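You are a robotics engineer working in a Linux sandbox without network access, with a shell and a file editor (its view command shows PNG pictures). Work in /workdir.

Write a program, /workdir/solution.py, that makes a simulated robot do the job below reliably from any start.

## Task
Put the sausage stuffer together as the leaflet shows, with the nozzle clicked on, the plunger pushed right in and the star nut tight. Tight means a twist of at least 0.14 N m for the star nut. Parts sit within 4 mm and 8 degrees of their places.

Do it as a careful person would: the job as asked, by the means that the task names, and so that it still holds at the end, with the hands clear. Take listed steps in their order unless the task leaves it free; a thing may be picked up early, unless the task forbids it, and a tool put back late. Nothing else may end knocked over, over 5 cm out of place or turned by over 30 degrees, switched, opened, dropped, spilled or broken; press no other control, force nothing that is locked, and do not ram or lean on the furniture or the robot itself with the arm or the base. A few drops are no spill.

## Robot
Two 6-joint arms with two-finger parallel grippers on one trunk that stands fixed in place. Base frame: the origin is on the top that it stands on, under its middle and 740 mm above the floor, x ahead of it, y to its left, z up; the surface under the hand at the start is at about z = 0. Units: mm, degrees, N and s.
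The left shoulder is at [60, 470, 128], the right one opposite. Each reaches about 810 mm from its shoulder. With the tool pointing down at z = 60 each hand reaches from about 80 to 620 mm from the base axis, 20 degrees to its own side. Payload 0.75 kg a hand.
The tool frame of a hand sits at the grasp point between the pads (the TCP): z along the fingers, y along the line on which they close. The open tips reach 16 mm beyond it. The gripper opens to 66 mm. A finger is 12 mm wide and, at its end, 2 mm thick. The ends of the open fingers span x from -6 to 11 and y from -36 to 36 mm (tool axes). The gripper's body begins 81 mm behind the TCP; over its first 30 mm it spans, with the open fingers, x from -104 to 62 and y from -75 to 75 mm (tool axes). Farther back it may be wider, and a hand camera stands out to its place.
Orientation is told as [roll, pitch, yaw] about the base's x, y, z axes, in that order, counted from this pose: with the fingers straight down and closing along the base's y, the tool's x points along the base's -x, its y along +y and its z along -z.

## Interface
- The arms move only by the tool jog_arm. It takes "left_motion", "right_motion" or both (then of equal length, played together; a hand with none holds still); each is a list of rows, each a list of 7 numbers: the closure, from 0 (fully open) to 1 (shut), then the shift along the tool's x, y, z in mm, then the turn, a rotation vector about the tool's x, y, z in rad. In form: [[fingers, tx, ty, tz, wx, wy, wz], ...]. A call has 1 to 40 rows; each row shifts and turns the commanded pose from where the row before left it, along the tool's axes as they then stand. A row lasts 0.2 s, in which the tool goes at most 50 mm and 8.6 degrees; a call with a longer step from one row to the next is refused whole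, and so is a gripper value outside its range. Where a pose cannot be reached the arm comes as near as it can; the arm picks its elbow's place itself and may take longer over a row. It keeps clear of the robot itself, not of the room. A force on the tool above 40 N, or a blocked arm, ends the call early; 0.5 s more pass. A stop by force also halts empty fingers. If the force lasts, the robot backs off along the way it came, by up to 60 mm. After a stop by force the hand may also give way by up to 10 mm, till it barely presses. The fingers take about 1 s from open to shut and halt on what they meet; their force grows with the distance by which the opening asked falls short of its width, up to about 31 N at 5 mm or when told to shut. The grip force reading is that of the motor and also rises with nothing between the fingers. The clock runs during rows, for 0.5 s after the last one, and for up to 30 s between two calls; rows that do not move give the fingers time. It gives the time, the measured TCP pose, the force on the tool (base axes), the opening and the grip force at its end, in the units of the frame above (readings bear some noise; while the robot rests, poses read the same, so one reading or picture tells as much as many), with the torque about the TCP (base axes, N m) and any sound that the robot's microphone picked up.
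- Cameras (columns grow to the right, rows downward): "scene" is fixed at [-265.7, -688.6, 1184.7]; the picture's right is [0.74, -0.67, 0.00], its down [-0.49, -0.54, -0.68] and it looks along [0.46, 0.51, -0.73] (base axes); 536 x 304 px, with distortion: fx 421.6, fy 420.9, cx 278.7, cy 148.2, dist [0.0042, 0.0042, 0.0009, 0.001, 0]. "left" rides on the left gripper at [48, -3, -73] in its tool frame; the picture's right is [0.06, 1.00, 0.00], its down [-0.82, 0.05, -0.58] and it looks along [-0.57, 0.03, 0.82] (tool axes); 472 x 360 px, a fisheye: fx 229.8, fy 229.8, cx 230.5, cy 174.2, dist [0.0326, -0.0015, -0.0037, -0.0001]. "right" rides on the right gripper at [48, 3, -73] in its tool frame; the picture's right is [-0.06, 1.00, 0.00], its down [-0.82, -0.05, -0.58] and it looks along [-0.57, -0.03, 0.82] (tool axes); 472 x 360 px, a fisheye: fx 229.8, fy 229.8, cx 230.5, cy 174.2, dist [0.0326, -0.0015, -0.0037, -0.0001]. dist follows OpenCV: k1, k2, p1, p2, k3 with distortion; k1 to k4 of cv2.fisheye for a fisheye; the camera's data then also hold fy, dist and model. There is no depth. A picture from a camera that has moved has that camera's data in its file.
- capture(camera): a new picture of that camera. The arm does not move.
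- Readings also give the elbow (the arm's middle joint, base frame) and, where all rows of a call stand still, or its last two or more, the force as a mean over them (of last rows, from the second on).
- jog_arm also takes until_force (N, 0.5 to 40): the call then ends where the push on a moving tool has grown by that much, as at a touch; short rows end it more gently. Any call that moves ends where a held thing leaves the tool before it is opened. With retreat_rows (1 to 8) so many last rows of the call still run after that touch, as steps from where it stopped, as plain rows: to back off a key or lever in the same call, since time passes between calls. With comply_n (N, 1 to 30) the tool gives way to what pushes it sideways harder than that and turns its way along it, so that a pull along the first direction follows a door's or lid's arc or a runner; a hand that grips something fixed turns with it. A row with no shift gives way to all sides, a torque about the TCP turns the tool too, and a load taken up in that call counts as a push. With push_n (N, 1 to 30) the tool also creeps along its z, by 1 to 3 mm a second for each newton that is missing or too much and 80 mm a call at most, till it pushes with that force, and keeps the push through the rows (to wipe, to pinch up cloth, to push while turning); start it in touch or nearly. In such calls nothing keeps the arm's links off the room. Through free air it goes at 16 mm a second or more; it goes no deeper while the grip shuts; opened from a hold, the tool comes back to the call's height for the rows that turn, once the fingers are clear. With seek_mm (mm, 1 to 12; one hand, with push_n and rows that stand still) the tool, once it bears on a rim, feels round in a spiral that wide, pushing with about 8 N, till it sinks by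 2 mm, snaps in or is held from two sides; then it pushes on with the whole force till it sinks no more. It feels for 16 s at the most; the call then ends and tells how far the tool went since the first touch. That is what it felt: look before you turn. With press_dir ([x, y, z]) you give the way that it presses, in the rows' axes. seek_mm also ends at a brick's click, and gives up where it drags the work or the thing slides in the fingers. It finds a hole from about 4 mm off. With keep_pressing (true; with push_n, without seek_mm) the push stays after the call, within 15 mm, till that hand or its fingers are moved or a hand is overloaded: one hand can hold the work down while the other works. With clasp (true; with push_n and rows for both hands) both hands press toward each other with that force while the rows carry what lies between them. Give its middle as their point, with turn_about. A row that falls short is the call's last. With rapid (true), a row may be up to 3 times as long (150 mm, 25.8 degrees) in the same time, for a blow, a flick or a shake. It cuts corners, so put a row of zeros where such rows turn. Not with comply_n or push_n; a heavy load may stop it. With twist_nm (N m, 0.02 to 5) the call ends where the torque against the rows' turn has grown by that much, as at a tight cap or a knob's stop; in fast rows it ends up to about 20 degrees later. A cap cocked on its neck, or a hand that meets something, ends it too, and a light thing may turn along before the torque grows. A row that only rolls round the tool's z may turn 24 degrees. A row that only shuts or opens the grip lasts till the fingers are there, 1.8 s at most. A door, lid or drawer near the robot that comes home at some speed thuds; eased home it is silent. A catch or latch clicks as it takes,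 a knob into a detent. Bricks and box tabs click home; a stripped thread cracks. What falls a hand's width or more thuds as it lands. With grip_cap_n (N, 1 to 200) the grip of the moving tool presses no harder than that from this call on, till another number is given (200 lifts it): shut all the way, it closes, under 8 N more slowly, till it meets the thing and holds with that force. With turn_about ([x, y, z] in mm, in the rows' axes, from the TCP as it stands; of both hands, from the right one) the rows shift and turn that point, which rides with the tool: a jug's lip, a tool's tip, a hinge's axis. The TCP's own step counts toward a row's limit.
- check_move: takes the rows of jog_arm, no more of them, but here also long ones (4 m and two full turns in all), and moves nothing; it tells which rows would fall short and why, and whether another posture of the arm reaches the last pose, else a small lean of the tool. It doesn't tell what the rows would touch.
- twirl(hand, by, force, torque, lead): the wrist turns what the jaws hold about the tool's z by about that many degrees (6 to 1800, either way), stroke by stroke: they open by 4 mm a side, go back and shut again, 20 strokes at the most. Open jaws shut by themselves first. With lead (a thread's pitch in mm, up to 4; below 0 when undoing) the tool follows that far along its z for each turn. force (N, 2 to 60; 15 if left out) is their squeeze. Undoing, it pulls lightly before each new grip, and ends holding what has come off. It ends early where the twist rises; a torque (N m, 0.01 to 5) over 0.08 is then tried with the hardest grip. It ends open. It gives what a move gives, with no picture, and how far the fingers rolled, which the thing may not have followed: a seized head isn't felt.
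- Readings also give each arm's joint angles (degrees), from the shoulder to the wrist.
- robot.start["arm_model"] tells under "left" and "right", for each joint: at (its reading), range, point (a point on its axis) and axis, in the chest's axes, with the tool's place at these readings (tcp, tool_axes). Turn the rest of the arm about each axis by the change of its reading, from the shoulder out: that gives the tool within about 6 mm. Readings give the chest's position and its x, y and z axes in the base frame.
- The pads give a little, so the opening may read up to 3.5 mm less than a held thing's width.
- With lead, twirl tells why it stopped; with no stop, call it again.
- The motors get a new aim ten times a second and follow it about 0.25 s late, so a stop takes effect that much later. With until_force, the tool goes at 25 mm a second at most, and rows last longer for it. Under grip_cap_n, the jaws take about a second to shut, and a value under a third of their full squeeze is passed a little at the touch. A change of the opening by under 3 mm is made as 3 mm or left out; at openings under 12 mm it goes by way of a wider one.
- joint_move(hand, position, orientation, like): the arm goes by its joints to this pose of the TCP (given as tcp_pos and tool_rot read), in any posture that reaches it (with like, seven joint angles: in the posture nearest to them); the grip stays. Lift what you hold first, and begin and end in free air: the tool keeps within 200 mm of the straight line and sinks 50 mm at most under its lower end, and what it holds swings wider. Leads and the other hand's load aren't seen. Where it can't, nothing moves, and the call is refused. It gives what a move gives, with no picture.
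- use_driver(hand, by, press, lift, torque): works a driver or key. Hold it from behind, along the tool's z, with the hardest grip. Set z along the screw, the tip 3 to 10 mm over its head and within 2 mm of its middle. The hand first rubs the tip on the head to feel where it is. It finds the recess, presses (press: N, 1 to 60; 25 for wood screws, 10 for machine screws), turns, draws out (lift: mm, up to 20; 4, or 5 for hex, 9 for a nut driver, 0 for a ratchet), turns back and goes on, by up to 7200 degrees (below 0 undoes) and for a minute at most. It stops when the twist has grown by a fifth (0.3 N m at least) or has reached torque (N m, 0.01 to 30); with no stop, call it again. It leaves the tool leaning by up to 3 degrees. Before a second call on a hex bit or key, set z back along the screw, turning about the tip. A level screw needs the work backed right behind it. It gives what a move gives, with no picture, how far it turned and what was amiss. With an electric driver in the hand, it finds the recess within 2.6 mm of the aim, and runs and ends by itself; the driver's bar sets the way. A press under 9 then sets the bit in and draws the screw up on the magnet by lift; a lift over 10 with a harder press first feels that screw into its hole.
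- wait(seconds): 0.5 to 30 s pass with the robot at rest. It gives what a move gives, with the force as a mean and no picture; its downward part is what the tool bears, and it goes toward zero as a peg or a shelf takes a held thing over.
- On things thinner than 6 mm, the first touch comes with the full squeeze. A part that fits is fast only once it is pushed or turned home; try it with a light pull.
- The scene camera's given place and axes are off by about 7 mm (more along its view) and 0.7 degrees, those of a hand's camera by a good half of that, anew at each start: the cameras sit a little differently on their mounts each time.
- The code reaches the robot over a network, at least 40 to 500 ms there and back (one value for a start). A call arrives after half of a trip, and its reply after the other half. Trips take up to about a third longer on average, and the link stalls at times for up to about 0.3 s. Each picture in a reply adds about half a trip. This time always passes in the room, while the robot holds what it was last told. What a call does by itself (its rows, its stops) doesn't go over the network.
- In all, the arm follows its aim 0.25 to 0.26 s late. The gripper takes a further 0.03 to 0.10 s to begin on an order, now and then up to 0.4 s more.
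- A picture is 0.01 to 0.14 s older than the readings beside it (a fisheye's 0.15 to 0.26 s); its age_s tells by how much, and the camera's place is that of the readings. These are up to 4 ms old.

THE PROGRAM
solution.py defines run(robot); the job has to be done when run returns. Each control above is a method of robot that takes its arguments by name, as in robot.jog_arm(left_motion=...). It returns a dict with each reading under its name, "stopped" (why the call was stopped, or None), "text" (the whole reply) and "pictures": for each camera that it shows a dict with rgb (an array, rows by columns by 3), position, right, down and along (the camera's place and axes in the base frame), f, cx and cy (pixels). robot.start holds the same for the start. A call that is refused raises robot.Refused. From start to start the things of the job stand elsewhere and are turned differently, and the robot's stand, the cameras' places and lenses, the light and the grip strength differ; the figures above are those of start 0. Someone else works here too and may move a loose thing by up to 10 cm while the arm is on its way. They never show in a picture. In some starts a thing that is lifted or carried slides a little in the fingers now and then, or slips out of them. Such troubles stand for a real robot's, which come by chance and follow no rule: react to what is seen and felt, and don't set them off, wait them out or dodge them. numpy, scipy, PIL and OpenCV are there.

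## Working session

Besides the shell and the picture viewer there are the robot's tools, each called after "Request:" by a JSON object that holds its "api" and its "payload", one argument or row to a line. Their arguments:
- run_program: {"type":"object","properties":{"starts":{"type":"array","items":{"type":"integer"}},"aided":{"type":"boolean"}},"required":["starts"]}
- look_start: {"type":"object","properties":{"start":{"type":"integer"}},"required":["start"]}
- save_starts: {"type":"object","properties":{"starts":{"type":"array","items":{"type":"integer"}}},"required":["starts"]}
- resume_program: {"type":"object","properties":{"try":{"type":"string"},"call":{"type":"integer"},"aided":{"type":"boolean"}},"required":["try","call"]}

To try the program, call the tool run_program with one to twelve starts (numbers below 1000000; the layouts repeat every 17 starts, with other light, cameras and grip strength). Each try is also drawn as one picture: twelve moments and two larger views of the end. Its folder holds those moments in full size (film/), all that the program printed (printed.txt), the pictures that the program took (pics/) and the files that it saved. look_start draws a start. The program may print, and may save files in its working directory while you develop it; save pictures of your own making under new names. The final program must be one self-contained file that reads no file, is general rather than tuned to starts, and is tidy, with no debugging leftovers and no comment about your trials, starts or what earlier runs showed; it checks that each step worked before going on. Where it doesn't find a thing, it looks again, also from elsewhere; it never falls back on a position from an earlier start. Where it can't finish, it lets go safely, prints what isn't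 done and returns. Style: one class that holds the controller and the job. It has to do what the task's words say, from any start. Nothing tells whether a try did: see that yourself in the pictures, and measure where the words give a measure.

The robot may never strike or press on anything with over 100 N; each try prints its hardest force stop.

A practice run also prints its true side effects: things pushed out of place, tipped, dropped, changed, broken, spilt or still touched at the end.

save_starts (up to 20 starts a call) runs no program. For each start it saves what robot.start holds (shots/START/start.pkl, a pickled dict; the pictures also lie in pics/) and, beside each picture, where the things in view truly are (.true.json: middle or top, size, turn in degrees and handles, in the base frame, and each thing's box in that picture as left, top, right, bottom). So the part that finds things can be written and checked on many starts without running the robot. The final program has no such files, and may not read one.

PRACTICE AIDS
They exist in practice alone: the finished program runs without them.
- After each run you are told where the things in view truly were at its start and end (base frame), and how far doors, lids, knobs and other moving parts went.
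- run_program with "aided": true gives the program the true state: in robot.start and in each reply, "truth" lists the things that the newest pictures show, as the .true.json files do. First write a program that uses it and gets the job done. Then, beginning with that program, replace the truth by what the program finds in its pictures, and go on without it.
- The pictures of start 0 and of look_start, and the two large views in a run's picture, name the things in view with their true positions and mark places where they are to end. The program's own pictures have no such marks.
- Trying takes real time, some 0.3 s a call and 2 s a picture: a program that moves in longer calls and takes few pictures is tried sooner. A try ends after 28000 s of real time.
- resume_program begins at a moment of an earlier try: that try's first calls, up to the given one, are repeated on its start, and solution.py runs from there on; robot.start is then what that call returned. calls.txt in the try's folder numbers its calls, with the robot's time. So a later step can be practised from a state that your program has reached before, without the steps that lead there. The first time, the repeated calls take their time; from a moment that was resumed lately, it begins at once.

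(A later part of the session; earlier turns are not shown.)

```bash
cd /workdir; cat src/e_motion.py src/f_look.py
```

```text
# ---------------------------------------------------------------- the controller and the job

class Setback(Exception):
    """Something went wrong that another attempt may mend."""


class Assembler:
    """Drives both arms, keeps track of the things on the table and does the job."""

    def __init__(self, robot):
        self.robot = robot
        self.reading = robot.start
        self.arms = {hand: Record(closure=0.0, lag=np.zeros(6), offsets=np.zeros(6), seats=[], mount=np.eye(4),
                                  bias=np.eye(4), load=None, grip=None, touching=False, way_out=None) for hand in SIDE}
        self.sightings = []
        self.doubt = UNCALIBRATED
        self.places = {}
        self.clicked = False
        self.wood = np.zeros(TABLE.shape[:2], np.float32)

    # ------------------------------------------------------------ moving

    def joints(self, hand):
        rotation = Rotation.from_euler("xyz", self.reading[hand + "_tool_rot"], degrees=True).as_matrix()
        return joints_for(hand, frame(rotation, self.reading[hand + "_tcp_pos"]) @ turn(Y, 180))

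    def tool(self, hand):
        """Where the tool truly is, as far as the calibration knows."""
        arm = self.arms[hand]
        return arm.bias @ chain(hand, self.joints(hand) + arm.offsets)[0]

    def joints_at(self, hand, pose):
        """What the joints read when the tool truly is at this pose."""
        arm = self.arms[hand]
        return joints_for(hand, inv(arm.bias) @ pose) - arm.offsets

    def drive(self, hand, aims):
        """Aims the joints at each of these angles in turn, one row each."""
        arm, start = self.arms[hand], self.joints(hand)
        poses = [chain(hand, aim)[0] for aim in (start + arm.lag, *aims)]
        rows = [[arm.closure, *map(float, untwist(inv(first) @ second))] for first, second in zip(poses, poses[1:])]
        for first in range(0, len(rows), 40):
            self.reading = self.robot.jog_arm(**{hand + "_motion": rows[first:first + 40]})
            self.clicked |= "heard: snap" in self.reading["text"]
            if self.reading["stopped"]:
                break
        stopped = self.reading["stopped"]
        arm.lag = np.zeros(6) if stopped else aims[-1] - self.joints(hand)
        if stopped:
            raise Setback(stopped)
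        if not arm.touching:    # in free air, any lag beyond the play is sag, which stays made up for
            arm.lag = np.clip(arm.lag, -JOINT_PLAY, JOINT_PLAY)

    def glide(self, hand, goal, straight=True, speed=30.0, point=(0, 0, 0)):
        """One eased move at up to `speed` mm a row, with the friction taken up; a point of the tool goes straight."""
        arm, here, pivot = self.arms[hand], self.tool(hand), shift(*point)
        start, end = self.joints(hand), self.joints_at(hand, goal)

        def path(shares):
            if straight:
                return np.array([self.joints_at(hand, between(here @ pivot, goal @ pivot, share) @ inv(pivot)) for share in shares])
            return start + np.outer(shares, end - start)

        poses = [chain(hand, joints)[0] for joints in path(np.linspace(0, 1, 7))]
        steps = np.array([untwist(inv(first) @ second) for first, second in zip(poses, poses[1:])])
        rows = 9.5 * max(np.linalg.norm(steps[:, :3], axis=1).max() / speed,
                         np.linalg.norm(steps[:, 3:], axis=1).max() / np.radians(min(7.0, speed / 3)))
        aims = path(0.5 - 0.5 * np.cos(np.linspace(0, np.pi, int(rows) + 2)))
        lag, lags = arm.lag, []
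        for step in np.diff(aims, axis=0):
            wanted = np.where(abs(step) > 0.03, np.sign(step) * JOINT_PLAY, np.clip(lag, -JOINT_PLAY, JOINT_PLAY))
            lag = lag + np.clip(wanted - lag, -1.5, 1.5)
            lags.append(lag)
        self.drive(hand, aims[1:] + lags)

    def settle(self, hand, goal, point=(0, 0, 0), within=(1.0, 1.0), tries=10, spare=0.6):
        """Nudges the joints till a point of the tool is at its goal, within so many mm level and in height.

        The shoulder, which sticks the most, is left alone unless it is off by over `spare` degrees.
        """
        arm = self.arms[hand]
        for _ in range(tries):
            here, joints = self.tool(hand), self.joints(hand)
            miss = apply(goal, point) - apply(here, point)
            twisted = untwist(goal @ inv(here))[3:]
            if np.hypot(*miss[:2]) < within[0] and abs(miss[2]) < within[1] and np.degrees(np.linalg.norm(twisted)) < 1.2:
                return True
            weights = np.r_[1, 1, within[0] / within[1], 60, 60, 60]
            effect = adjoint(shift(*-apply(here, point))) @ chain(hand, joints)[1] * weights[:, None]
            step = np.degrees(np.linalg.lstsq(effect, np.r_[miss, twisted] * weights, rcond=1e-4)[0])
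            if abs(step[1]) < spare:
                step = np.degrees(np.linalg.lstsq(effect * [1, 0, 1, 1, 1, 1], np.r_[miss, twisted] * weights, rcond=1e-4)[0])
            step = np.clip(step, -3, 3)
            lag = np.clip(arm.lag, -JOINT_PLAY, JOINT_PLAY)
            self.drive(hand, [joints + 0.85 * step + np.where(abs(step) > 0.04, 0.4 * lag + 0.6 * np.sign(step) * JOINT_PLAY, lag)])
        return False

    def press(self, hand, pose, point, force):
        """Aims the tool at a pose, and beyond it by as much as makes a point of it push with this force."""
        joints = self.joints_at(hand, pose)
        effect = adjoint(shift(*-apply(pose, point))) @ chain(hand, joints)[1]
        start, end = self.joints(hand) + self.arms[hand].lag, joints + force @ effect[:3] / STIFFNESS
        self.drive(hand, np.linspace(start, end, int(abs(end - start).max() / 0.7) + 3)[1:])

    def sink(self, hand, point, height, limit=6.0, sideways=(0, 0, 0)):
        """Lowers a point of the tool by the shoulder alone, which keeps it on an almost plumb line.

        Tells whether it got down to the height before it bore on something with about `limit` N.
        """
        arm, here = self.arms[hand], self.tool(hand)
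        effect = adjoint(shift(*-apply(here, point))) @ chain(hand, self.joints(hand))[1]
        aim = self.joints(hand) + sideways @ effect[:3] / STIFFNESS
        aim[1] = self.joints(hand)[1] + np.clip(arm.lag[1], 0, JOINT_PLAY[1])
        reach, arm.touching, free_lag = -effect[2, 1], True, JOINT_PLAY[1] + 0.7
        while apply(self.tool(hand), point)[2] > height + 0.3:
            before = self.joints(hand)[1]
            aim[1] += np.degrees(np.clip(apply(self.tool(hand), point)[2] - height, 1.5, 3) / reach)
            self.drive(hand, [aim])
            self.note("  sink", apply(self.tool(hand), point) - apply(here, point), arm.lag[1], self.reading[hand + "_force"])
            if self.joints(hand)[1] > before + 0.1:
                free_lag = min(free_lag, max(arm.lag[1], JOINT_PLAY[1]))
            if arm.lag[1] > free_lag + limit * reach / STIFFNESS[1]:
                return False
        return True

    def clearance(self, hand, pose, width, but=None, floor=REST_HEIGHT):
        """How far the hand at this pose, opened so wide, and its load stay from the floor, the things and the other hand."""
        arm, other = self.arms[hand], OTHER[hand]
        own = finger_shapes(pose, width) + [(WRIST, pose)] + ([(SHAPES[arm.load], pose @ arm.grip)] if arm.load else [])
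        others = self.hiders(but) + self.loads(hand) + self.fingers_of(other) + [(WRIST, self.tool(other))]
        lowest = min(apply(place, np.concatenate(body.corners))[:, 2].min() for body, place in own)
        return min(lowest - floor, *(apart(first, second) for first in own for second in others))

    def travel(self, hand, goal):
        """Goes to a pose in free air, over the top of whatever is in the way."""
        arm = self.arms[hand]
        arm.bias, arm.touching = np.eye(4), False
        here, width, routes = self.tool(hand), self.reading[hand + "_grip_width"], []
        for height in (0, 140, 180, 220, 260, 300):
            ends = [raised(hand, pose, height) for pose in (here, goal)]
            clear = min(self.clearance(hand, chain(hand, joints + arm.offsets)[0], width)
                        for joints in np.linspace(*[self.joints_at(hand, end) for end in ends], 14))
            routes.append((min(clear, 20), -height, ends))
            if clear >= 20:
                break
        for stop, straight in zip((*max(routes, key=lambda route: route[:2])[2], goal), (True, False, True)):
            step = untwist(inv(self.tool(hand)) @ stop)
            if np.linalg.norm(step[:3]) > 8 or np.linalg.norm(step[3:]) > 0.05:
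                self.glide(hand, stop, straight, 25.0 if arm.load else 40.0)

    def park(self, hand):
        self.travel(hand, upright((300, SIDE[hand] * 440, 260)))

    # ------------------------------------------------------------ looking

    def hiders(self, but=None):
        """The things that stand in known places, as (shape, pose) pairs."""
        return [(SHAPES[name], pose) for name, pose in self.places.items() if name != but]

    def loads(self, but=None):
        """What the hands hold, as (shape, pose) pairs."""
        return [(SHAPES[arm.load], self.tool(hand) @ arm.grip) for hand, arm in self.arms.items() if arm.load and hand != but]

    def fingers_of(self, hand):
        return finger_shapes(self.tool(hand), self.reading[hand + "_grip_width"])

    def camera_model(self, view):
        """The camera's pose by the calibration, and how the calibration's numbers move it."""
        arm = self.arms[view.hand]
        tool, twists = chain(view.hand, view.joints + arm.offsets)
        seat = twist(np.median(arm.seats, axis=0)) if arm.seats else np.eye(4)
        pose = tool @ inv(seat) @ view.on_hand @ arm.mount
        effect = np.zeros((6, 30))
        first = 0 if view.hand == "left" else 12
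        effect[:, first:first + 12] = np.c_[adjoint(inv(pose)) @ twists, np.eye(6)]
        effect[:, 24:] = -adjoint(inv(pose) @ self.places.get("base", np.eye(4)))
        return pose, effect

    def calibrate(self):
        """Fits the joints' offsets, the cameras' mounts and the base's pose to all sightings of the base."""
        prior = np.linalg.inv(UNCALIBRATED)
        for round_ in range(4):
            base = self.places["base"]
            level = shift(*base[:2, 3], BASE_HEIGHT) @ turn(Z, heading(base[:, 0]))
            state = np.r_[np.concatenate([np.r_[np.radians(arm.offsets), untwist(arm.mount)] for arm in self.arms.values()]),
                          untwist(inv(level) @ base)]
            information, pull = prior.copy(), -prior @ state
            for view in self.sightings:
                pose, effect = self.camera_model(view)
                miss = untwist(inv(pose) @ base @ view.from_base)
                weight = view.certainty / (1 + (round_ > 0) * miss @ view.certainty @ miss / 20)
                information, pull = information + effect.T @ weight @ effect, pull + effect.T @ weight @ miss
            step = np.linalg.solve(information, pull)
            for arm, part in zip(self.arms.values(), step[:24].reshape(2, 12)):
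                arm.offsets, arm.mount = arm.offsets + np.degrees(part[:6]), arm.mount @ twist(part[6:])
            self.places["base"] = base @ twist(step[24:])
        self.doubt = np.linalg.inv(information)

    def snap(self, hand):
        """A picture from a hand at rest, with its camera's pose by the calibration.

        Where the fingertips show in a hand's first pictures tells how its camera is seated.
        """
        arm = self.arms[hand]
        self.reading, arm.bias = self.robot.wait(seconds=0.5), np.eye(4)
        view = make_view(self.robot.capture(camera=hand)["pictures"][hand])
        view.hand, view.joints = hand, self.joints(hand)
        view.on_hand = inv(chain(hand, view.joints)[0]) @ view.read
        if len(arm.seats) < 7 and not arm.load:
            own = Record(**vars(view), pose=view.on_hand, slack=np.zeros((6, 6)))
            found = match(fingertips(self.reading[hand + "_grip_width"]), np.eye(4), [own], [], spread(4, 0.2))
            self.note("fingers", found.support, dd(found.pose))
            arm.seats += [untwist(found.pose)] * int(found.support > 0.7)
        view.pose, effect = self.camera_model(view)
        view.slack = effect @ self.doubt @ effect.T + WOBBLE
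        for body, pose in self.fingers_of(hand) + self.fingers_of(OTHER[hand]) + [(GRIPPER_BODY, self.tool(OTHER[hand]))]:
            block_out(view, body, pose, 4)
        return view

    def sight_base(self, view, learn=True):
        """Corrects a view's pose by the base's edges in it, and tells whether they were found."""
        base, slack = self.places["base"], view.slack
        carry = adjoint(inv(base) @ view.pose)
        view.slack = np.zeros((6, 6))
        found = match(SHAPES["base"], base, [view], self.hiders("base") + self.loads(), carry @ slack @ carry.T * 2)
        view.slack = slack
        self.note('base', view, found)
        if found.support < 0.5 or found.weight < 40:
            return False
        information = carry.T @ found.information @ carry
        view.from_base = inv(found.pose) @ view.pose
        view.certainty = np.linalg.inv(np.eye(6) + information @ WOBBLE) @ information
        view.slack = np.linalg.inv(information + np.linalg.inv(slack)) + spread(0.1, 0.03)
        if learn:
            self.sightings.append(Record(**{key: vars(view)[key] for key in ("hand", "joints", "on_hand", "from_base", "certainty")}))
            self.calibrate()
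        view.pose = self.places["base"] @ view.from_base
        return True

    def aim_at(self, hand, target, distance, yaw=None, slant=30.0, roll=0.0):
        """Goes to the reachable, clear pose that comes nearest to the wanted view of a point."""
        target = np.array(target, float)
        yaw = heading(target - SHOULDER[hand]) if yaw is None else yaw
        options = sorted(itertools.product(range(-180, 180, 15), range(0, 71, 10), (1.0, 1.1, 1.2, 1.35, 1.5, 1.8)),
                         key=lambda o: abs(o[0]) / 40 + abs(o[1] - slant) / 20 + (o[2] - 1) * 5)
        for swing, lean, farther in options:
            pose = looking_at(target, distance * farther, yaw + swing, lean, roll)
            if strain(hand, pose) < 4 and self.clearance(hand, pose, OPENING) > 25:
                self.note("aim", swing, lean, distance * farther)
                return self.travel(hand, pose)
        raise Setback("there is no way to look at a place")

    def look(self, hand, *aim, **more):
        """Goes to see a point (as for `aim_at`), and takes a picture."""
        self.aim_at(hand, *aim, **more)
        view = self.snap(hand)
        if "base" in self.places:
            self.sight_base(view)
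        return view

    def find_base(self):
        """Finds the base and the leaflet, and calibrates each arm by looking at the base from many sides."""
        views = []
        for hand in SIDE:
            self.park(hand)
        for hand, spot, yaw in (("left", (430, 60), -25), ("right", (430, 0), 25), ("left", (450, 220), 0), ("right", (450, -160), 0)):
            view = self.look(hand, (*spot, 0), 370, yaw, 30)
            found = search("base", [BASE_HEIGHT], [view], [])
            if found and found.support > 0.6 and found.weight > 100:
                self.places["base"] = found.pose
                view.slack = WOBBLE
                self.sight_base(view)
                break
            self.park(hand)
        else:
            raise Setback("the base was not found")
        for hand in (hand, OTHER[hand]):
            for along, distance, swing, slant, roll in ((0, 330, 0, 40, 0), (40, 280, -45, 30, 0), (70, 240, 40, 35, 15), (90, 220, 0, 15, -20),
                                                        (60, 240, 10, 55, 20), (70, 220, -25, 45, -25), (50, 250, 60, 20, 0)):
                target = apply(self.places["base"], (-SIDE[hand] * along, -10, 40))
                views.append(self.look(hand, target, distance, heading(target - SHOULDER[hand]) + SIDE[hand] * (swing + 20), slant, roll))
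            self.park(hand)
        found = search("leaflet", [0], views, self.hiders())
        if found:
            self.places["leaflet"] = found.pose
```

```bash
cd /workdir; cat src/g_hand.py
```

```text
    def survey(self):
        """Looks over the table for all parts, so that the hands keep clear of them."""
        views = []
        for hand, spot in LOOKOUTS:
            self.park(OTHER[hand])
            views.append(self.look(hand, (*spot, 0), 330, slant=20))
        for name, part in PARTS.items():
            found = search(name, part.heights, views, self.hiders())
            if found:
                self.places[name] = found.pose
                self.note(name, found.pose[:3, 3], heading(found.pose[:, 0]), found.support)

    def locate(self, name):
        """Searches for a loose part, first where it was last, till it shows in the middle of a picture."""
        hint, lookouts, heights = self.places.pop(name, None), list(LOOKOUTS), PARTS[name].heights
        if hint is not None:
            lookouts.sort(key=lambda lookout: np.linalg.norm(lookout[1] - hint[:2, 3]))
            heights += (hint[2, 3],) * int(hint[2, 3] > heights[-1] + 10)
        for _ in range(2 * len(lookouts)):
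            if hint is not None:
                hand, spot = "left" if hint[1, 3] > 0 else "right", hint[:2, 3]
                yaw = heading(hint[:, 0] * np.sign(hint[:3, 0] @ (hint[:3, 3] - SHOULDER[hand])))
            elif lookouts:
                (hand, spot), yaw = lookouts.pop(0), None
            else:
                break
            self.park(OTHER[hand])
            view = self.look(hand, (*spot, 0), 300, yaw if PARTS[name].sides == 1 else None, 15)
            found = search(name, heights, [view], self.hiders())
            hint = found.pose if found else None
            if found:
                self.note("located", view, found, name)
            if found and np.linalg.norm(hint[:2, 3] - spot) < 40:
                self.places[name], self.wood = hint, top_view([view], "wood", 4, [])
                return
        raise Setback(f"the {name} was not found")

    def orient(self, *hands):
        """Measures these hands against the base, and what they hold against them. Gives the views."""
        views = []
        for hand in hands:
            view = self.snap(hand)
            model = view.pose
            view.slack = view.slack + spread(1.5, 0.4)
            if self.sight_base(view, learn=False):
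                self.arms[hand].bias = view.pose @ inv(model)
                self.note("bias", dd(inv(self.tool(hand)) @ self.arms[hand].bias @ self.tool(hand)))
            views.append(view)
        if self.arms[hands[0]].load:
            self.gauge(hands[0], views)
        return views

    def measure(self, name, views, doubt):
        """Measures a part that stands near its known place, and tells whether it was there."""
        found = match(SHAPES[name], self.places[name], views, self.hiders(name) + self.loads(), doubt)
        self.note("part", views, found, name, dd(inv(self.seat(name)) @ found.pose))
        if found.support > 0.5 and found.weight > 15:
            self.places[name] = found.pose
        return found.support > 0.5 and found.weight > 15

    # ------------------------------------------------------------ taking and holding

    def fingers(self, hand, width):
        """Opens or shuts the grip to this width."""
        arm = self.arms[hand]
        arm.closure = 1 - width / OPENING
        self.reading = self.robot.jog_arm(**{hand + "_motion": [[arm.closure, 0, 0, 0, 0, 0, 0]] * 3})

    def holds(self, name, hand, goals, facings):
        """The tool's poses on a part with which a hand can bring it to these poses, and their costs."""
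        part, options = PARTS[name], []
        for spot, facing, lean in itertools.product(part.spots, facings, range(-10, 41, 5)):
            hold = holding(spot, facing, lean, part.depth)
            cost = abs(spot - part.spots[0]) / 30 + ((lean - part.lean) / 15) ** 2
            options.append(Record(hold=hold, cost=cost + max((strain(hand, goal @ hold) for goal in goals), default=0)))
        return sorted((option for option in options if option.cost < np.inf), key=lambda option: option.cost)

    def plan_grip(self, name, hand, holds):
        """The best of these holds for taking a part from where it lies, or None.

        `take` is the tool's pose on the lying part; it differs from `hold` by a turn that the part's symmetry allows.
        """
        part, place, plans = PARTS[name], self.places[name], []
        feet = [TIP + (x, side * y, 0) for x in (-8, 0, 8) for y in np.linspace(part.width / 2 + 4, part.gape / 2 + 6, 3) for side in (1, -1)]
        rolls = range(-30, 31, 5) if part.round else range(-10, 11, 5)
        for option, roll, side in itertools.product(holds, rolls, range(part.sides)):
            take = turn(Z, 360 * side / part.sides) @ turn(X, roll) @ option.hold
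            cost = option.cost + (roll / (15 if part.round else 4)) ** 2 + max(strain(hand, shift(z=z) @ place @ take) for z in (0, 60))
            if place[2, 3] - part.depth < 16:
                cost += 20 * plan_at(self.wood, apply(place @ take, feet)).mean()
            plans.append(Record(cost=cost, hold=option.hold, take=take))
        for plan in sorted(plans, key=lambda plan: plan.cost)[:80]:
            if plan.cost < np.inf and self.clearance(hand, place @ plan.take, part.gape, name, floor=0) > -4:
                return plan
        return None

    def spot(self, name, hand, doubt):
        """Measures a lying part again from where the hand stands."""
        view = self.snap(hand)
        found = recognise(name, self.places[name], view, self.hiders(name), doubt)
        self.note("spot", view, found, name)
        if not found.merit or found.support < 0.6:
            raise Setback(f"the {name} has moved")
        self.places[name] = found.pose

    def pick(self, name, hand, plan):
        """Takes a part and lifts it."""
        part, arm = PARTS[name], self.arms[hand]
        self.note("plan", plan.cost, dd(plan.hold), dd(plan.take))
        self.park(OTHER[hand])
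        self.fingers(hand, OPENING)
        self.travel(hand, raised(hand, self.places[name] @ plan.take, self.places[name][2, 3] + 85))
        self.spot(name, hand, spread((6, 5, 5), (0.1 if part.round else 3, 2, 3)))
        self.fingers(hand, part.gape)
        for height in (38, 4):
            goal = shift(z=height) @ self.places[name] @ plan.take
            self.glide(hand, goal, speed=15)
            self.settle(hand, goal, TIP, (1.0, 1.5))
            self.spot(name, hand, spread(2, (0.1 if part.round else 1.5, 1, 1.5)))
        arm.touching = True
        self.settle(hand, self.places[name] @ plan.take, TIP, (1.2, 0.8), tries=6)
        self.fingers(hand, 0)
        self.note("shut", self.reading[hand + "_grip_width"], self.reading[hand + "_finger_force"], dd(inv(self.places[name] @ plan.take) @ self.tool(hand)))
        if abs(self.reading[hand + "_grip_width"] - part.width) > 5:
            raise Setback(f"the {name} is not between the fingers")
        arm.load, arm.grip = name, inv(self.tool(hand)) @ self.places.pop(name) @ plan.take @ inv(plan.hold)
        arm.grip[1, 3], arm.touching = 0, False
        self.glide(hand, shift(z=60) @ self.tool(hand), speed=15)
        self.gauge(hand, [self.snap(hand)])

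    def gripping(self, hand):
        return abs(self.reading[hand + "_grip_width"] - PARTS[self.arms[hand].load].width) < 5

    def gauge(self, hand, views):
        """Measures how the held part sits in the fingers."""
        arm = self.arms[hand]
        part, pose = PARTS[arm.load], self.tool(hand) @ arm.grip
        if not self.gripping(hand):
            raise Setback(f"the {arm.load} has slipped out")
        if len(views) == 1:
            views[0].slack = np.zeros((6, 6))
        for scale in (1, 9):
            found = match(SHAPES[arm.load], pose, views, self.hiders(), scale * spread((2.5, 1, 2.5), (0.1 if part.round else 1, 3, 1)))
            self.note("gauge", views, found, arm.load, self.reading[hand + "_grip_width"], dd(inv(pose) @ found.pose))
            if found.support > 0.6:
                arm.grip = inv(self.tool(hand)) @ found.pose
                return
        raise Setback(f"the {arm.load} does not show in the fingers")

    def held(self, hand, seat):
        """The held part's pose in the axes of a seat."""
        return inv(seat) @ self.tool(hand) @ self.arms[hand].grip

    def bring(self, hand, goal, point=(0, 0, 0), within=(0.7, 1.5)):
        """Brings a point of the held part to where it is in this pose."""
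        grip = self.arms[hand].grip
        if np.linalg.norm(apply(self.held(hand, goal), point) - point) > 5:
            self.glide(hand, goal @ inv(grip), speed=10)
        self.settle(hand, goal @ inv(grip), apply(grip, point), within)
        self.note("bring", dd(self.held(hand, goal)), apply(self.held(hand, goal), point) - point, self.reading[hand + "_force"])

    def release(self, hand, width=None):
        """Lets go of the held part and draws the hand up from it."""
        arm, here = self.arms[hand], self.tool(hand)
        name, arm.load = arm.load, None
        self.places[name] = here @ arm.grip
        self.press(hand, here, TIP, np.zeros(3))
        self.fingers(hand, width or PARTS[name].gape)
        self.withdraw(hand)

    def withdraw(self, hand):
        """Draws a hand straight up into free air, where it opens if it is empty."""
        arm, here = self.arms[hand], self.tool(hand)
        arm.touching, arm.way_out = False, None
        self.glide(hand, raised(hand, here, min(here[2, 3] + 70, 170)), speed=12)
        if not arm.load:
            self.fingers(hand, OPENING)

    def free_spot(self, name, holds):
        """A pose on the bare table where the hands can have a part with these (hand, hold) pairs."""
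        views = []
        for hand in SIDE:
            self.park(OTHER[hand])
            views.append(self.look(hand, (300, -SIDE[hand] * 20, 0), 380, slant=20))
        bare = cv2.morphologyEx(np.uint8(top_view(views, "table", 0, self.hiders(name)) > 0.4), cv2.MORPH_CLOSE, np.ones((3, 3)))
        room, options = cv2.distanceTransform(bare, cv2.DIST_L2, 3) * CELL, []
        for x, y in itertools.product(range(160, 421, 15), range(-180, 181, 15)):
            for yaw in range(0, 360, 15) if plan_at(room, (x, y))[0] > 30 else ():
                pose = shift(x, y, PARTS[name].heights[0]) @ turn(Z, yaw)
                margin = min(plan_at(room, apply(pose, SHAPES[name].skin[::3])).min(), plan_at(room, (x, y))[0] - 25)
                if margin > 5:
                    options.append((40 / margin + sum(strain(hand, pose @ hold) for hand, hold in holds), pose))
        for cost, pose in sorted(options, key=lambda option: option[0])[:200]:
            if cost < np.inf and all(self.clearance(hand, pose @ hold, OPENING, name, -20) > 12 for hand, hold in holds):
                self.note("relay", cost, dd(pose))
                return pose
        raise Setback(f"there is no room to pass the {name} on")

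    def fetch(self, name, hand, goals):
        """Gets a part into a hand, so that it can bring it to these poses; if need be, the other hand passes it on."""
        arm, other, holds = self.arms[hand], OTHER[hand], self.holds(name, hand, goals, [PARTS[name].facing])
        if not holds:
            raise Setback(f"the place of the {name} is out of reach")
        if arm.load:
            self.park(other)
            self.gauge(hand, [self.snap(hand)])
            if max(strain(hand, goal @ inv(arm.grip)) for goal in goals) < np.inf:
                return
            self.pass_on(name, hand, hand, holds[0].hold)
        for _ in range(3):
            if not self.arms[other].load:
                self.locate(name)
                plan = self.plan_grip(name, hand, holds)
                if plan and plan.cost < holds[0].cost + 10:
                    return self.pick(name, hand, plan)
            self.pass_on(name, other, hand, holds[0].hold)
        raise Setback(f"the {name} cannot be passed on")

    def pass_on(self, name, hand, taker, hold):
        """Lays a part on a free spot of the table, where the taker can have it with this hold."""
        arm = self.arms[hand]
        if arm.load:
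            return self.lay_down(hand, self.free_spot(name, [(hand, inv(arm.grip)), (taker, hold)]))
        plan = self.plan_grip(name, hand, self.holds(name, hand, [], [0, 180][:1 + (PARTS[name].sides == 1)]))
        if not plan:
            raise Setback(f"the {name} lies out of reach")
        pose = self.free_spot(name, [(hand, plan.hold), (taker, hold)])
        self.pick(name, hand, plan)
        self.lay_down(hand, pose)

    def lay_down(self, hand, pose):
        """Lays the held part on the table in this pose."""
        arm = self.arms[hand]
        self.park(OTHER[hand])
        self.travel(hand, shift(z=65) @ pose @ inv(arm.grip))
        self.orient(hand)
        self.bring(hand, shift(z=45) @ pose, within=(3, 4))
        self.bring(hand, shift(z=7) @ pose, within=(3, 3))
        self.sink(hand, arm.grip[:3, 3], pose[2, 3] - 2, 2)
        self.note("laid", dd(self.held(hand, pose)))
        self.release(hand)
```

```bash
cd /workdir; cat src/h_job.py; cat tmp/dbg.py tmp/x3.py
```

```text
    # ------------------------------------------------------------ the job

    def seat(self, name):
        """Where a part belongs; the lever's place goes with the plunger's pin."""
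        base = self.places["base"]
        if name == "lever":
            return base @ lever_seat(apply(inv(base) @ self.places["plunger"], PIN))
        return base @ SEATS[name]

    def check(self, name, views, doubt, mm=3.0, degrees=4.0):
        """Measures a part and makes sure that it sits in its place."""
        if not self.measure(name, views, doubt):
            raise Setback(f"the {name} does not show in its place")
        miss = inv(self.seat(name)) @ self.places[name]
        axes = {"barrel": [X], "nozzle": [X], "nut": [Z]}.get(name, [X, Z])
        if np.linalg.norm(miss[:3, 3]) > mm or max(angle(miss[:3, :3] @ axis, axis) for axis in axes) > degrees:
            raise Setback(f"the {name} does not sit in its place")

    def fit_barrel(self):
        """Lowers the barrel with the front cradle between its collar and its shoulder."""
        hand, seat = "left", self.seat("barrel")
        arm, neck = self.arms[hand], (-57, 0, 0)
        self.fetch("barrel", hand, [seat, shift(z=60) @ seat])
        seat = self.seat("barrel")
        self.travel(hand, seat @ shift(5, 0, 72) @ inv(arm.grip))
        self.orient(hand)
        self.bring(hand, seat @ shift(5, 0, 55), within=(1.5, 3))
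        self.bring(hand, seat @ shift(2, 0, 31), neck)
        self.orient(hand)
        arm.touching = True
        # The shoulder feels along the cradle till the collar is past its top, then leaves it to clear the slot's floor.
        self.glide(hand, seat @ shift(-2, 0, 30) @ inv(arm.grip), speed=5)
        self.note("down", dd(self.held(hand, seat)), self.reading[hand + "_force"])
        self.sink(hand, apply(arm.grip, neck), seat[2, 3] + 21, 3, -2 * seat[:3, 0])
        self.orient(hand)
        self.note("down", dd(self.held(hand, seat)), self.reading[hand + "_force"])
        if apply(self.held(hand, seat), neck)[2] > 23:
            raise Setback("the barrel's collar rests on the cradle")
        for height in (19.5, 6):
            self.glide(hand, seat @ shift(1.2, 0, height) @ inv(arm.grip), speed=5)
            self.note("down", dd(self.held(hand, seat)), self.reading[hand + "_force"])
        for side in (-1, 1, -1):
            self.sink(hand, arm.grip[:3, 3], seat[2, 3] - 3, 3, 1.5 * side * seat[:3, 0])
            self.orient(hand)
            self.note("down", dd(self.held(hand, seat)), self.reading[hand + "_force"])
            if apply(self.held(hand, seat), neck)[2] < 2.2:
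                self.release(hand)
                return self.check("barrel", self.orient(hand), spread(2, (0.1, 1.5, 1)), degrees=2.0)
        raise Setback("the barrel jams in the cradles")

    def fit_nozzle(self):
        """Pushes the nozzle on the barrel's outlet, harder and harder, till it clicks."""
        hand, seat = "left", self.seat("nozzle")
        arm, mouth = self.arms[hand], (42.5, 0, 0)
        self.fetch("nozzle", hand, [seat, seat @ shift(-30, 0, 30)])
        seat = self.seat("nozzle")
        self.travel(hand, seat @ shift(-45, 0, 25) @ inv(arm.grip))
        self.orient(hand)
        self.bring(hand, seat @ shift(-26, 0, 0), mouth, (1, 1))
        self.orient(hand)
        self.bring(hand, seat @ shift(-19, 0, 0), mouth, (0.9, 0.9))
        arm.touching, arm.way_out, self.clicked = True, -35 * seat[:3, 0], False
        for force in (2, 4, 7, 10, 14, 18, 22, 25, 28):
            depth = self.held(hand, seat)[0, 3]
            self.press(hand, seat @ shift(min(depth + 2, 0)) @ inv(arm.grip), apply(arm.grip, mouth), force * seat[:3, 0] - force / 10 * Z)
            self.note("push", force, dd(self.held(hand, seat)), self.reading[hand + "_force"])
            if self.clicked:
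                return self.release(hand)
            if force >= 10 and self.held(hand, seat)[0, 3] < -10:
                break
        raise Setback("the nozzle does not click on")

    def check_nozzle(self):
        seat = self.seat("nozzle")
        view = self.look("left", apply(seat, (45, 0, 0)), 190, heading(seat[:, 0]) + 50, 30)
        self.check("barrel", [view], spread(1.5, (0.1, 0.7, 0.7)))
        self.check("nozzle", [view], spread(2.5, (0.1, 1.5, 1.5)), 3.5, 6.0)

    def fit_plunger(self):
        """Lays the plunger's rod in the guide and slides its head into the barrel, watched by the other hand."""
        hand, watcher, seat = "right", "left", self.seat("plunger")
        arm, head, entry = self.arms[hand], (-108, 0, 0), shift(133, 0, 0.2)
        self.fetch("plunger", hand, [seat @ entry @ shift(z=50), seat @ entry @ shift(-55)])
        self.mark("plungerheld")
        seat = self.seat("plunger")
        entry = seat @ entry
        self.travel(hand, entry @ shift(z=65) @ inv(arm.grip))
        self.orient(hand)
        self.bring(hand, entry @ shift(z=45), within=(1.5, 3))
        self.aim_at(watcher, apply(entry, (-100, 0, 0)), 210, heading(seat[:, 0]) + 70, 45)
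        self.orient(hand, watcher)
        self.bring(hand, entry @ shift(z=18), (-68, 0, 0))
        self.sink(hand, apply(arm.grip, (-68, 0, 0)), seat[2, 3] + 4, 3)
        arm.touching = False
        for _ in range(2):
            self.bring(hand, entry @ shift(*head) @ turn(Y, -1.5) @ inv(shift(*head)), head, (1.0, 1.0))
            self.orient(hand, watcher)
        # The head enters with the shoulder at rest, whose friction would make it jump.
        for depth in (2, 5, 8, 11, 14):
            self.settle(hand, entry @ shift(-depth) @ inv(arm.grip), apply(arm.grip, head), (0.8, 0.8), tries=3, spare=np.inf)
            arm.touching = depth > 4
            self.note("enter", depth, dd(self.held(hand, entry)), apply(self.held(hand, entry), head) - head, self.reading[hand + "_force"])
        for depth in (20, 29, 40):
            arm.way_out = seat[:3, 0] * depth
            self.glide(hand, entry @ shift(-depth) @ inv(arm.grip), speed=5)
            self.note("slide", depth, dd(self.held(hand, entry)), self.reading[hand + "_force"])
            if self.held(hand, entry)[0, 3] > 7 - depth:
                break
        self.orient(hand, watcher)
        self.note("in", dd(self.held(hand, entry)), self.reading[hand + "_force"])
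        arm.way_out = -seat[:3, 0] * self.held(hand, entry)[0, 3]
        if self.held(hand, entry)[0, 3] > -28:
            raise Setback("the plunger's head catches on the barrel")
        self.release(hand)

    def push_plunger(self):
        """Pushes the plunger right in, with the fingers against the end of its rod."""
        hand, seat = "right", self.seat("plunger")
        arm, pusher = self.arms[hand], upright((108, 0, -6), 180, 22) @ shift(1.3, 0, -16)
        self.park("left")
        self.travel(hand, seat @ shift((inv(seat) @ self.places["plunger"])[0, 3] + 15, 0, 45) @ pusher)
        self.measure("plunger", self.orient(hand), spread((6, 0.5, 0.5), (1.5, 0.3, 0.3)))
        out = max((inv(seat) @ self.places["plunger"])[0, 3], 1)
        self.fingers(hand, 6)
        self.glide(hand, seat @ shift(out + 10) @ pusher, speed=12)
        self.settle(hand, seat @ shift(out + 10) @ pusher, TIP, (1.5, 1.5))
        for depth in np.linspace(out, 1, int(out / 25) + 2):
            self.glide(hand, seat @ shift(depth) @ pusher, speed=8)
            self.places["plunger"] = seat @ shift(depth)
            self.note("shove", depth, dd(inv(seat) @ self.tool(hand) @ inv(pusher)), self.reading[hand + "_force"])
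        arm.touching = True
        for force in (4, 8):
            self.press(hand, seat @ shift(-1) @ pusher, TIP, -force * seat[:3, 0])
            self.note("shove", force, dd(inv(seat) @ self.tool(hand) @ inv(pusher)), self.reading[hand + "_force"])
        self.press(hand, self.tool(hand), TIP, np.zeros(3))
        arm.touching = False
        self.glide(hand, seat @ shift(15) @ pusher, speed=10)
        self.glide(hand, seat @ shift(15, 0, 45) @ pusher, speed=15)
        self.fingers(hand, OPENING)
        self.check("plunger", self.orient(hand), spread((6, 0.5, 0.5), (1.5, 0.3, 0.3)), 2.5, 6.0)

    def onto_stud(self, hand, seat, mouth):
        """Lines the mouth of the held part's hole up over the stud, by the cameras of both hands, and sinks it on."""
        arm, tip = self.arms[hand], apply(self.places["base"], STUD)
        for aside in (0 * X, 0 * X, X, -X, Y, -Y):
            aim = tip + 1.3 * aside
            hover = shift(*aim - apply(seat, mouth)) @ seat
            for height, within in ((10, (1, 2)), (4, (0.4, 1.5)), (4, (0.3, 1.5)), (4, (0.3, 1.5))):
                self.bring(hand, shift(z=height) @ hover, mouth, within)
                self.orient(hand, OTHER[hand])
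                miss = apply(self.tool(hand) @ arm.grip, mouth) - aim
                self.note("over", miss)
                if np.hypot(*miss[:2]) < 0.6 and 1 < miss[2] < 7:
                    break
            self.sink(hand, apply(arm.grip, mouth), tip[2] - 7, 3)
            self.orient(hand, OTHER[hand])
            miss = apply(self.tool(hand) @ arm.grip, mouth) - tip
            self.note("on", miss)
            if miss[2] < -3 and np.hypot(*miss[:2]) < 4:
                return
            arm.touching = False
            self.glide(hand, shift(z=10) @ self.tool(hand), speed=8)
        raise Setback(f"the {arm.load} does not go on the stud")

    def fit_lever(self):
        """Sinks the lever's hole on the stud, then its slot on the plunger's pin."""
        hand, watcher, seat = "left", "right", self.seat("lever")
        arm, stud = self.arms[hand], apply(self.places["base"], STUD)
        self.fetch("lever", hand, [seat, shift(z=50) @ seat])
        self.mark("leverheld")
        seat = self.seat("lever")
        self.travel(hand, shift(z=65) @ seat @ inv(arm.grip))
        self.orient(hand)
        self.bring(hand, shift(z=40) @ seat, HOLE, (1.5, 3))
        self.aim_at(watcher, stud, 190, heading(seat[:, 0]) - 90, 50)
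        self.orient(hand, watcher)
        self.onto_stud(hand, seat @ turn(Y, -2), HOLE)
        self.sink(hand, arm.grip[:3, 3], seat[2, 3] + 1, 3)
        self.orient(hand, watcher)
        self.note("down", dd(self.held(hand, seat)), self.reading[hand + "_force"])
        if self.held(hand, seat)[2, 3] > 8:
            raise Setback("the lever does not go down on the pin")
        self.release(hand, 34)
        views = self.orient(hand, watcher)
        self.check("lever", views, spread((1.5, 2, 4), (3, 3, 1.5)), 3.5)
        self.measure("plunger", views, spread((3, 0.5, 0.5), (1.5, 0.3, 0.3)))

    def nut_plan(self):
        """The hand that is nearer to the stud, the nut's seat as it faces that hand, and the ends of a stroke."""
        middle = self.seat("nut")[:3, 3]
        hand = min(SIDE, key=lambda hand: np.linalg.norm(middle - SHOULDER[hand]))
        seat = shift(*middle) @ turn(Z, heading(middle - SHOULDER[hand]))
        return hand, seat, [shift(z=15) @ seat @ turn(Z, side * SWING) for side in (1, -1)]

    def clear_nut(self):
        """Moves the nut aside if the nozzle, once it is on, would bar the way to it."""
        if not self.arms["left"].load:
            self.locate("nut")
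        if self.arms["left"].load or np.linalg.norm((self.places["nut"] - self.seat("nozzle"))[:2, 3]) < 150:
            hand, _, ends = self.nut_plan()
            self.pass_on("nut", "left", hand, self.holds("nut", hand, ends, [0])[0].hold)

    def start_nut(self):
        """Sinks the nut on the stud and gives it a first turn."""
        hand, seat, ends = self.nut_plan()
        arm, watcher, stud = self.arms[hand], OTHER[hand], apply(self.places["base"], STUD)
        self.fetch("nut", hand, ends)
        self.mark("nutheld")
        seat = seat @ turn(Z, -20 * SIDE[hand])
        self.travel(hand, shift(z=60) @ seat @ inv(arm.grip))
        self.orient(hand)
        self.bring(hand, shift(z=35) @ seat, HUB, (1.5, 3))
        self.aim_at(watcher, stud, 190, heading(stud - SHOULDER[watcher]), 60)
        self.orient(hand, watcher)
        self.onto_stud(hand, seat, HUB)
        self.glide(hand, frame(ends[1][:3, :3], (self.tool(hand) @ arm.grip)[:3, 3]) @ inv(arm.grip), speed=15, point=arm.grip[:3, 3])
        self.release(hand, 44)
        self.check("nut", self.orient(hand, watcher), spread((2, 2, 3), (2, 2, 20)), 11.0, 8.0)

    def tighten_nut(self):
        """Turns the nut down stroke by stroke, till its twist is well beyond what the arm's own friction shows."""
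        hand, seat, ends = self.nut_plan()
        arm, hold = self.arms[hand], self.holds("nut", hand, ends, [0])[0].hold

        def tool_at(swing):
            return frame(seat[:3, :3], self.places["nut"][:3, 3]) @ turn(Z, swing) @ hold

        def swing_to(swing):
            self.glide(hand, tool_at(swing), speed=21, point=inv(hold)[:3, 3])
            return self.reading[hand + "_torque"][2]

        self.park(OTHER[hand])
        self.travel(hand, shift(z=45) @ tool_at(SWING))
        self.spot("nut", hand, spread(3, (0.3, 0.3, 20)))
        swing_to(SWING)
        idle, twists = swing_to(-SWING), [0.0]
        for stroke in range(50):
            self.fingers(hand, 44)
            arm.touching = False
            swing_to(SWING)
            if stroke % 3 == 0:
                self.spot("nut", hand, spread(1.5, (0.3, 0.3, 20)))
            self.settle(hand, tool_at(SWING), TIP, (1.5, 2), tries=5)
            self.fingers(hand, 0)
            arm.touching = True
            down = self.places["nut"][2, 3] < seat[2, 3] + 2.5
            twists.append(0.0)
            for swing in np.linspace(SWING, -SWING, 9 if down else 2)[1:]:
                twists[-1] = max(twists[-1], swing_to(swing) - idle)
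                if twists[-1] > FIRM:
                    break
            self.note("stroke", stroke, twists[-1], idle, self.places["nut"][2, 3] - seat[2, 3], self.reading[hand + "_grip_width"])
            if down and (twists[-1] > FIRM or min(twists[-2:]) > TIGHT + 0.07):
                break
        self.fingers(hand, 44)
        self.withdraw(hand)
        if twists[-1] < TIGHT:
            raise Setback("the nut does not come tight")
        self.check("nut", self.orient(hand), spread(2, (1, 1, 20)), 4.0)

    def run(self):
        steps = ((self.find_base, "finding the base"), (self.survey, "finding the parts"),
                 (self.fit_barrel, "seating the barrel"), (self.clear_nut, "moving the nut aside"),
                 (self.fit_nozzle, "clicking the nozzle on"), (self.check_nozzle, "checking the nozzle"),
                 (self.fit_plunger, "putting the plunger in"), (self.push_plunger, "pushing the plunger right in"),
                 (self.fit_lever, "putting the lever on"), (self.start_nut, "starting the nut"),
                 (self.tighten_nut, "tightening the nut"))
        for index, (step, what) in enumerate(steps):
            if index < getattr(self, "done", 0): continue  # self.note(
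            if not self.attempt(step, what):
                print("Not done:", ", ".join(what for _, what in steps[index:]))
                break
            self.done = index + 1  # self.note(
            self.mark(step.__name__)
        else:
            print("The stuffer is put together.")
        self.attempt(self.finish, "clearing the hands")

    def attempt(self, step, what):
        """Does a step, again after each setback, and tells whether it worked in the end."""
        for count in range(ATTEMPTS):
            try:
                if count:
                    self.recover()
                step()
                return True
            except (Setback, self.robot.Refused) as setback:
                print(f"Setback while {what}: {setback}")
        return False

    def recover(self):
        """Takes stock of what the hands still hold, and brings them out into free air."""
        for hand, arm in self.arms.items():
            if arm.load and not self.gripping(hand):
                self.places[arm.load], arm.load = self.tool(hand) @ arm.grip, None
            if not arm.load:
                self.fingers(hand, min(max(self.reading[hand + "_grip_width"] + 12, 40), OPENING))
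            elif arm.way_out is not None:
                self.glide(hand, shift(*arm.way_out) @ self.tool(hand), speed=5)
            self.withdraw(hand)

    def finish(self):
        """Lays down whatever is still held and parks both hands."""
        for hand, arm in self.arms.items():
            if arm.load:
                self.recover()
            if arm.load:
                self.lay_down(hand, self.free_spot(arm.load, [(hand, inv(arm.grip))]))
        for hand in SIDE:
            self.park(hand)


def run(robot):
    Assembler(robot).run()


import pickle, time as _time, base64, zlib, traceback
np.set_printoptions(suppress=True,linewidth=200,precision=1)
def dd(T): return untwist(T)*[1,1,1,57.3,57.3,57.3]
import builtins
_out=open('dbg.txt','w')
def print(*a,**k): builtins.print(*[round(float(x),2) if isinstance(x,(float,np.floating)) else x for x in a],**k,file=_out); _out.flush()
class Proxy:
    def __init__(s,r): s._r=r; s.n=0; s.start=r.start; s.Refused=r.Refused; s.calls=[]
    def __getattr__(s,k):
        f=getattr(s._r,k)
        def g(**a):
            r=f(**a); s.n+=1
            s.calls.append((s.n,k,a,{q:x for q,x in r.items() if q not in('pictures','truth')}))
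            extra=[l for l in r['text'].split('\n') if not l.startswith(('time_s','left_','right_','chest','left joints','right joints'))]
            if (extra and k!='capture') or r['stopped']: print('   [%d] TEXT'%s.n,r['stopped'],extra)
            return r
        return g
class Dev(Assembler):
    log=[]
    def __init__(s,robot):
        super().__init__(Proxy(robot))
        if 'STATE' in globals():
            st=pickle.loads(zlib.decompress(base64.b64decode(STATE))); s.robot.n=st.pop('n'); vars(s).update(st)
            s.reading=s.robot._r.start
            if 'left_tcp_pos' not in s.reading: s.reading=st['reading']
    def mark(s,tag):
        st={k:v for k,v in vars(s).items() if k not in('robot',)}; st['n']=s.robot.n
        st['reading']={k:x for k,x in s.reading.items() if k not in('pictures','truth')}
        pickle.dump(st,open('state_%s.pkl'%tag,'wb')); print('MARK',tag,'call',s.robot.n,'t=%.0f'%s.reading['time_s'])
    def note(s,tag,view=None,found=None,*more):
        vs=view if isinstance(view,list) and view and isinstance(view[0],Record) else [view] if isinstance(view,Record) and hasattr(view,'lens') else []
        if vs:
            name='base' if tag=='base' else more[0]; view=vs[0]
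            for v in vs: v.fits=getattr(v,'fits',[])+[(name,inv(v.pose)@found.pose)]
            if tag=='base': print('  base#%d %s sup %.2f w %d'%(view.n,view.hand,found.support,found.weight),dd(inv(s.places['base'])@found.pose))
            else: print('  %s#%s s%.2f w%d l%.2f'%(tag,','.join(str(v.n) for v in vs),found.support,found.weight,getattr(found,'likeness',0)),found.pose[:3,3],'ypr %.1f %.1f %.1f'%(heading(found.pose[:,0]),np.degrees(np.arcsin(found.pose[2,0])),np.degrees(np.arcsin(found.pose[2,1]))),*more)
        else: print('%.0fs [%d]'%(s.reading['time_s'],s.robot.n),tag,*[x for x in (view,found,*more) if x is not None])
    def snap(s,hand):
        v=super().snap(hand); v.n=len(s.log); v.reading={k:x for k,x in s.reading.items() if k!='pictures'}; v.places=dict(s.places)
        v.arms=pickle.loads(pickle.dumps(s.arms)); s.log.append(v)
        for o in s.log[:-(17 if 'leaflet' not in s.places else 6)]:
            if o.light is not None: o.colour=o.light=o.edge_maps=o.tones=None
        return v
    def dump(s):
        for v in s.log: v.colour=v.light=v.edge_maps=v.tones=None
        pickle.dump(dict(views=s.log,places=s.places,arms=s.arms,calls=s.robot.calls),open('log.pkl','wb'))
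def run(robot):
    a=Dev(robot); t=_time.process_time()
    try: script(a)
    except Exception: print(traceback.format_exc()); builtins.print(traceback.format_exc()[-300:])
    finally: a.dump(); print('cpu',_time.process_time()-t,'rss MB',__import__('resource').getrusage(0).ru_maxrss/1024)
def script(a): a.run()
```

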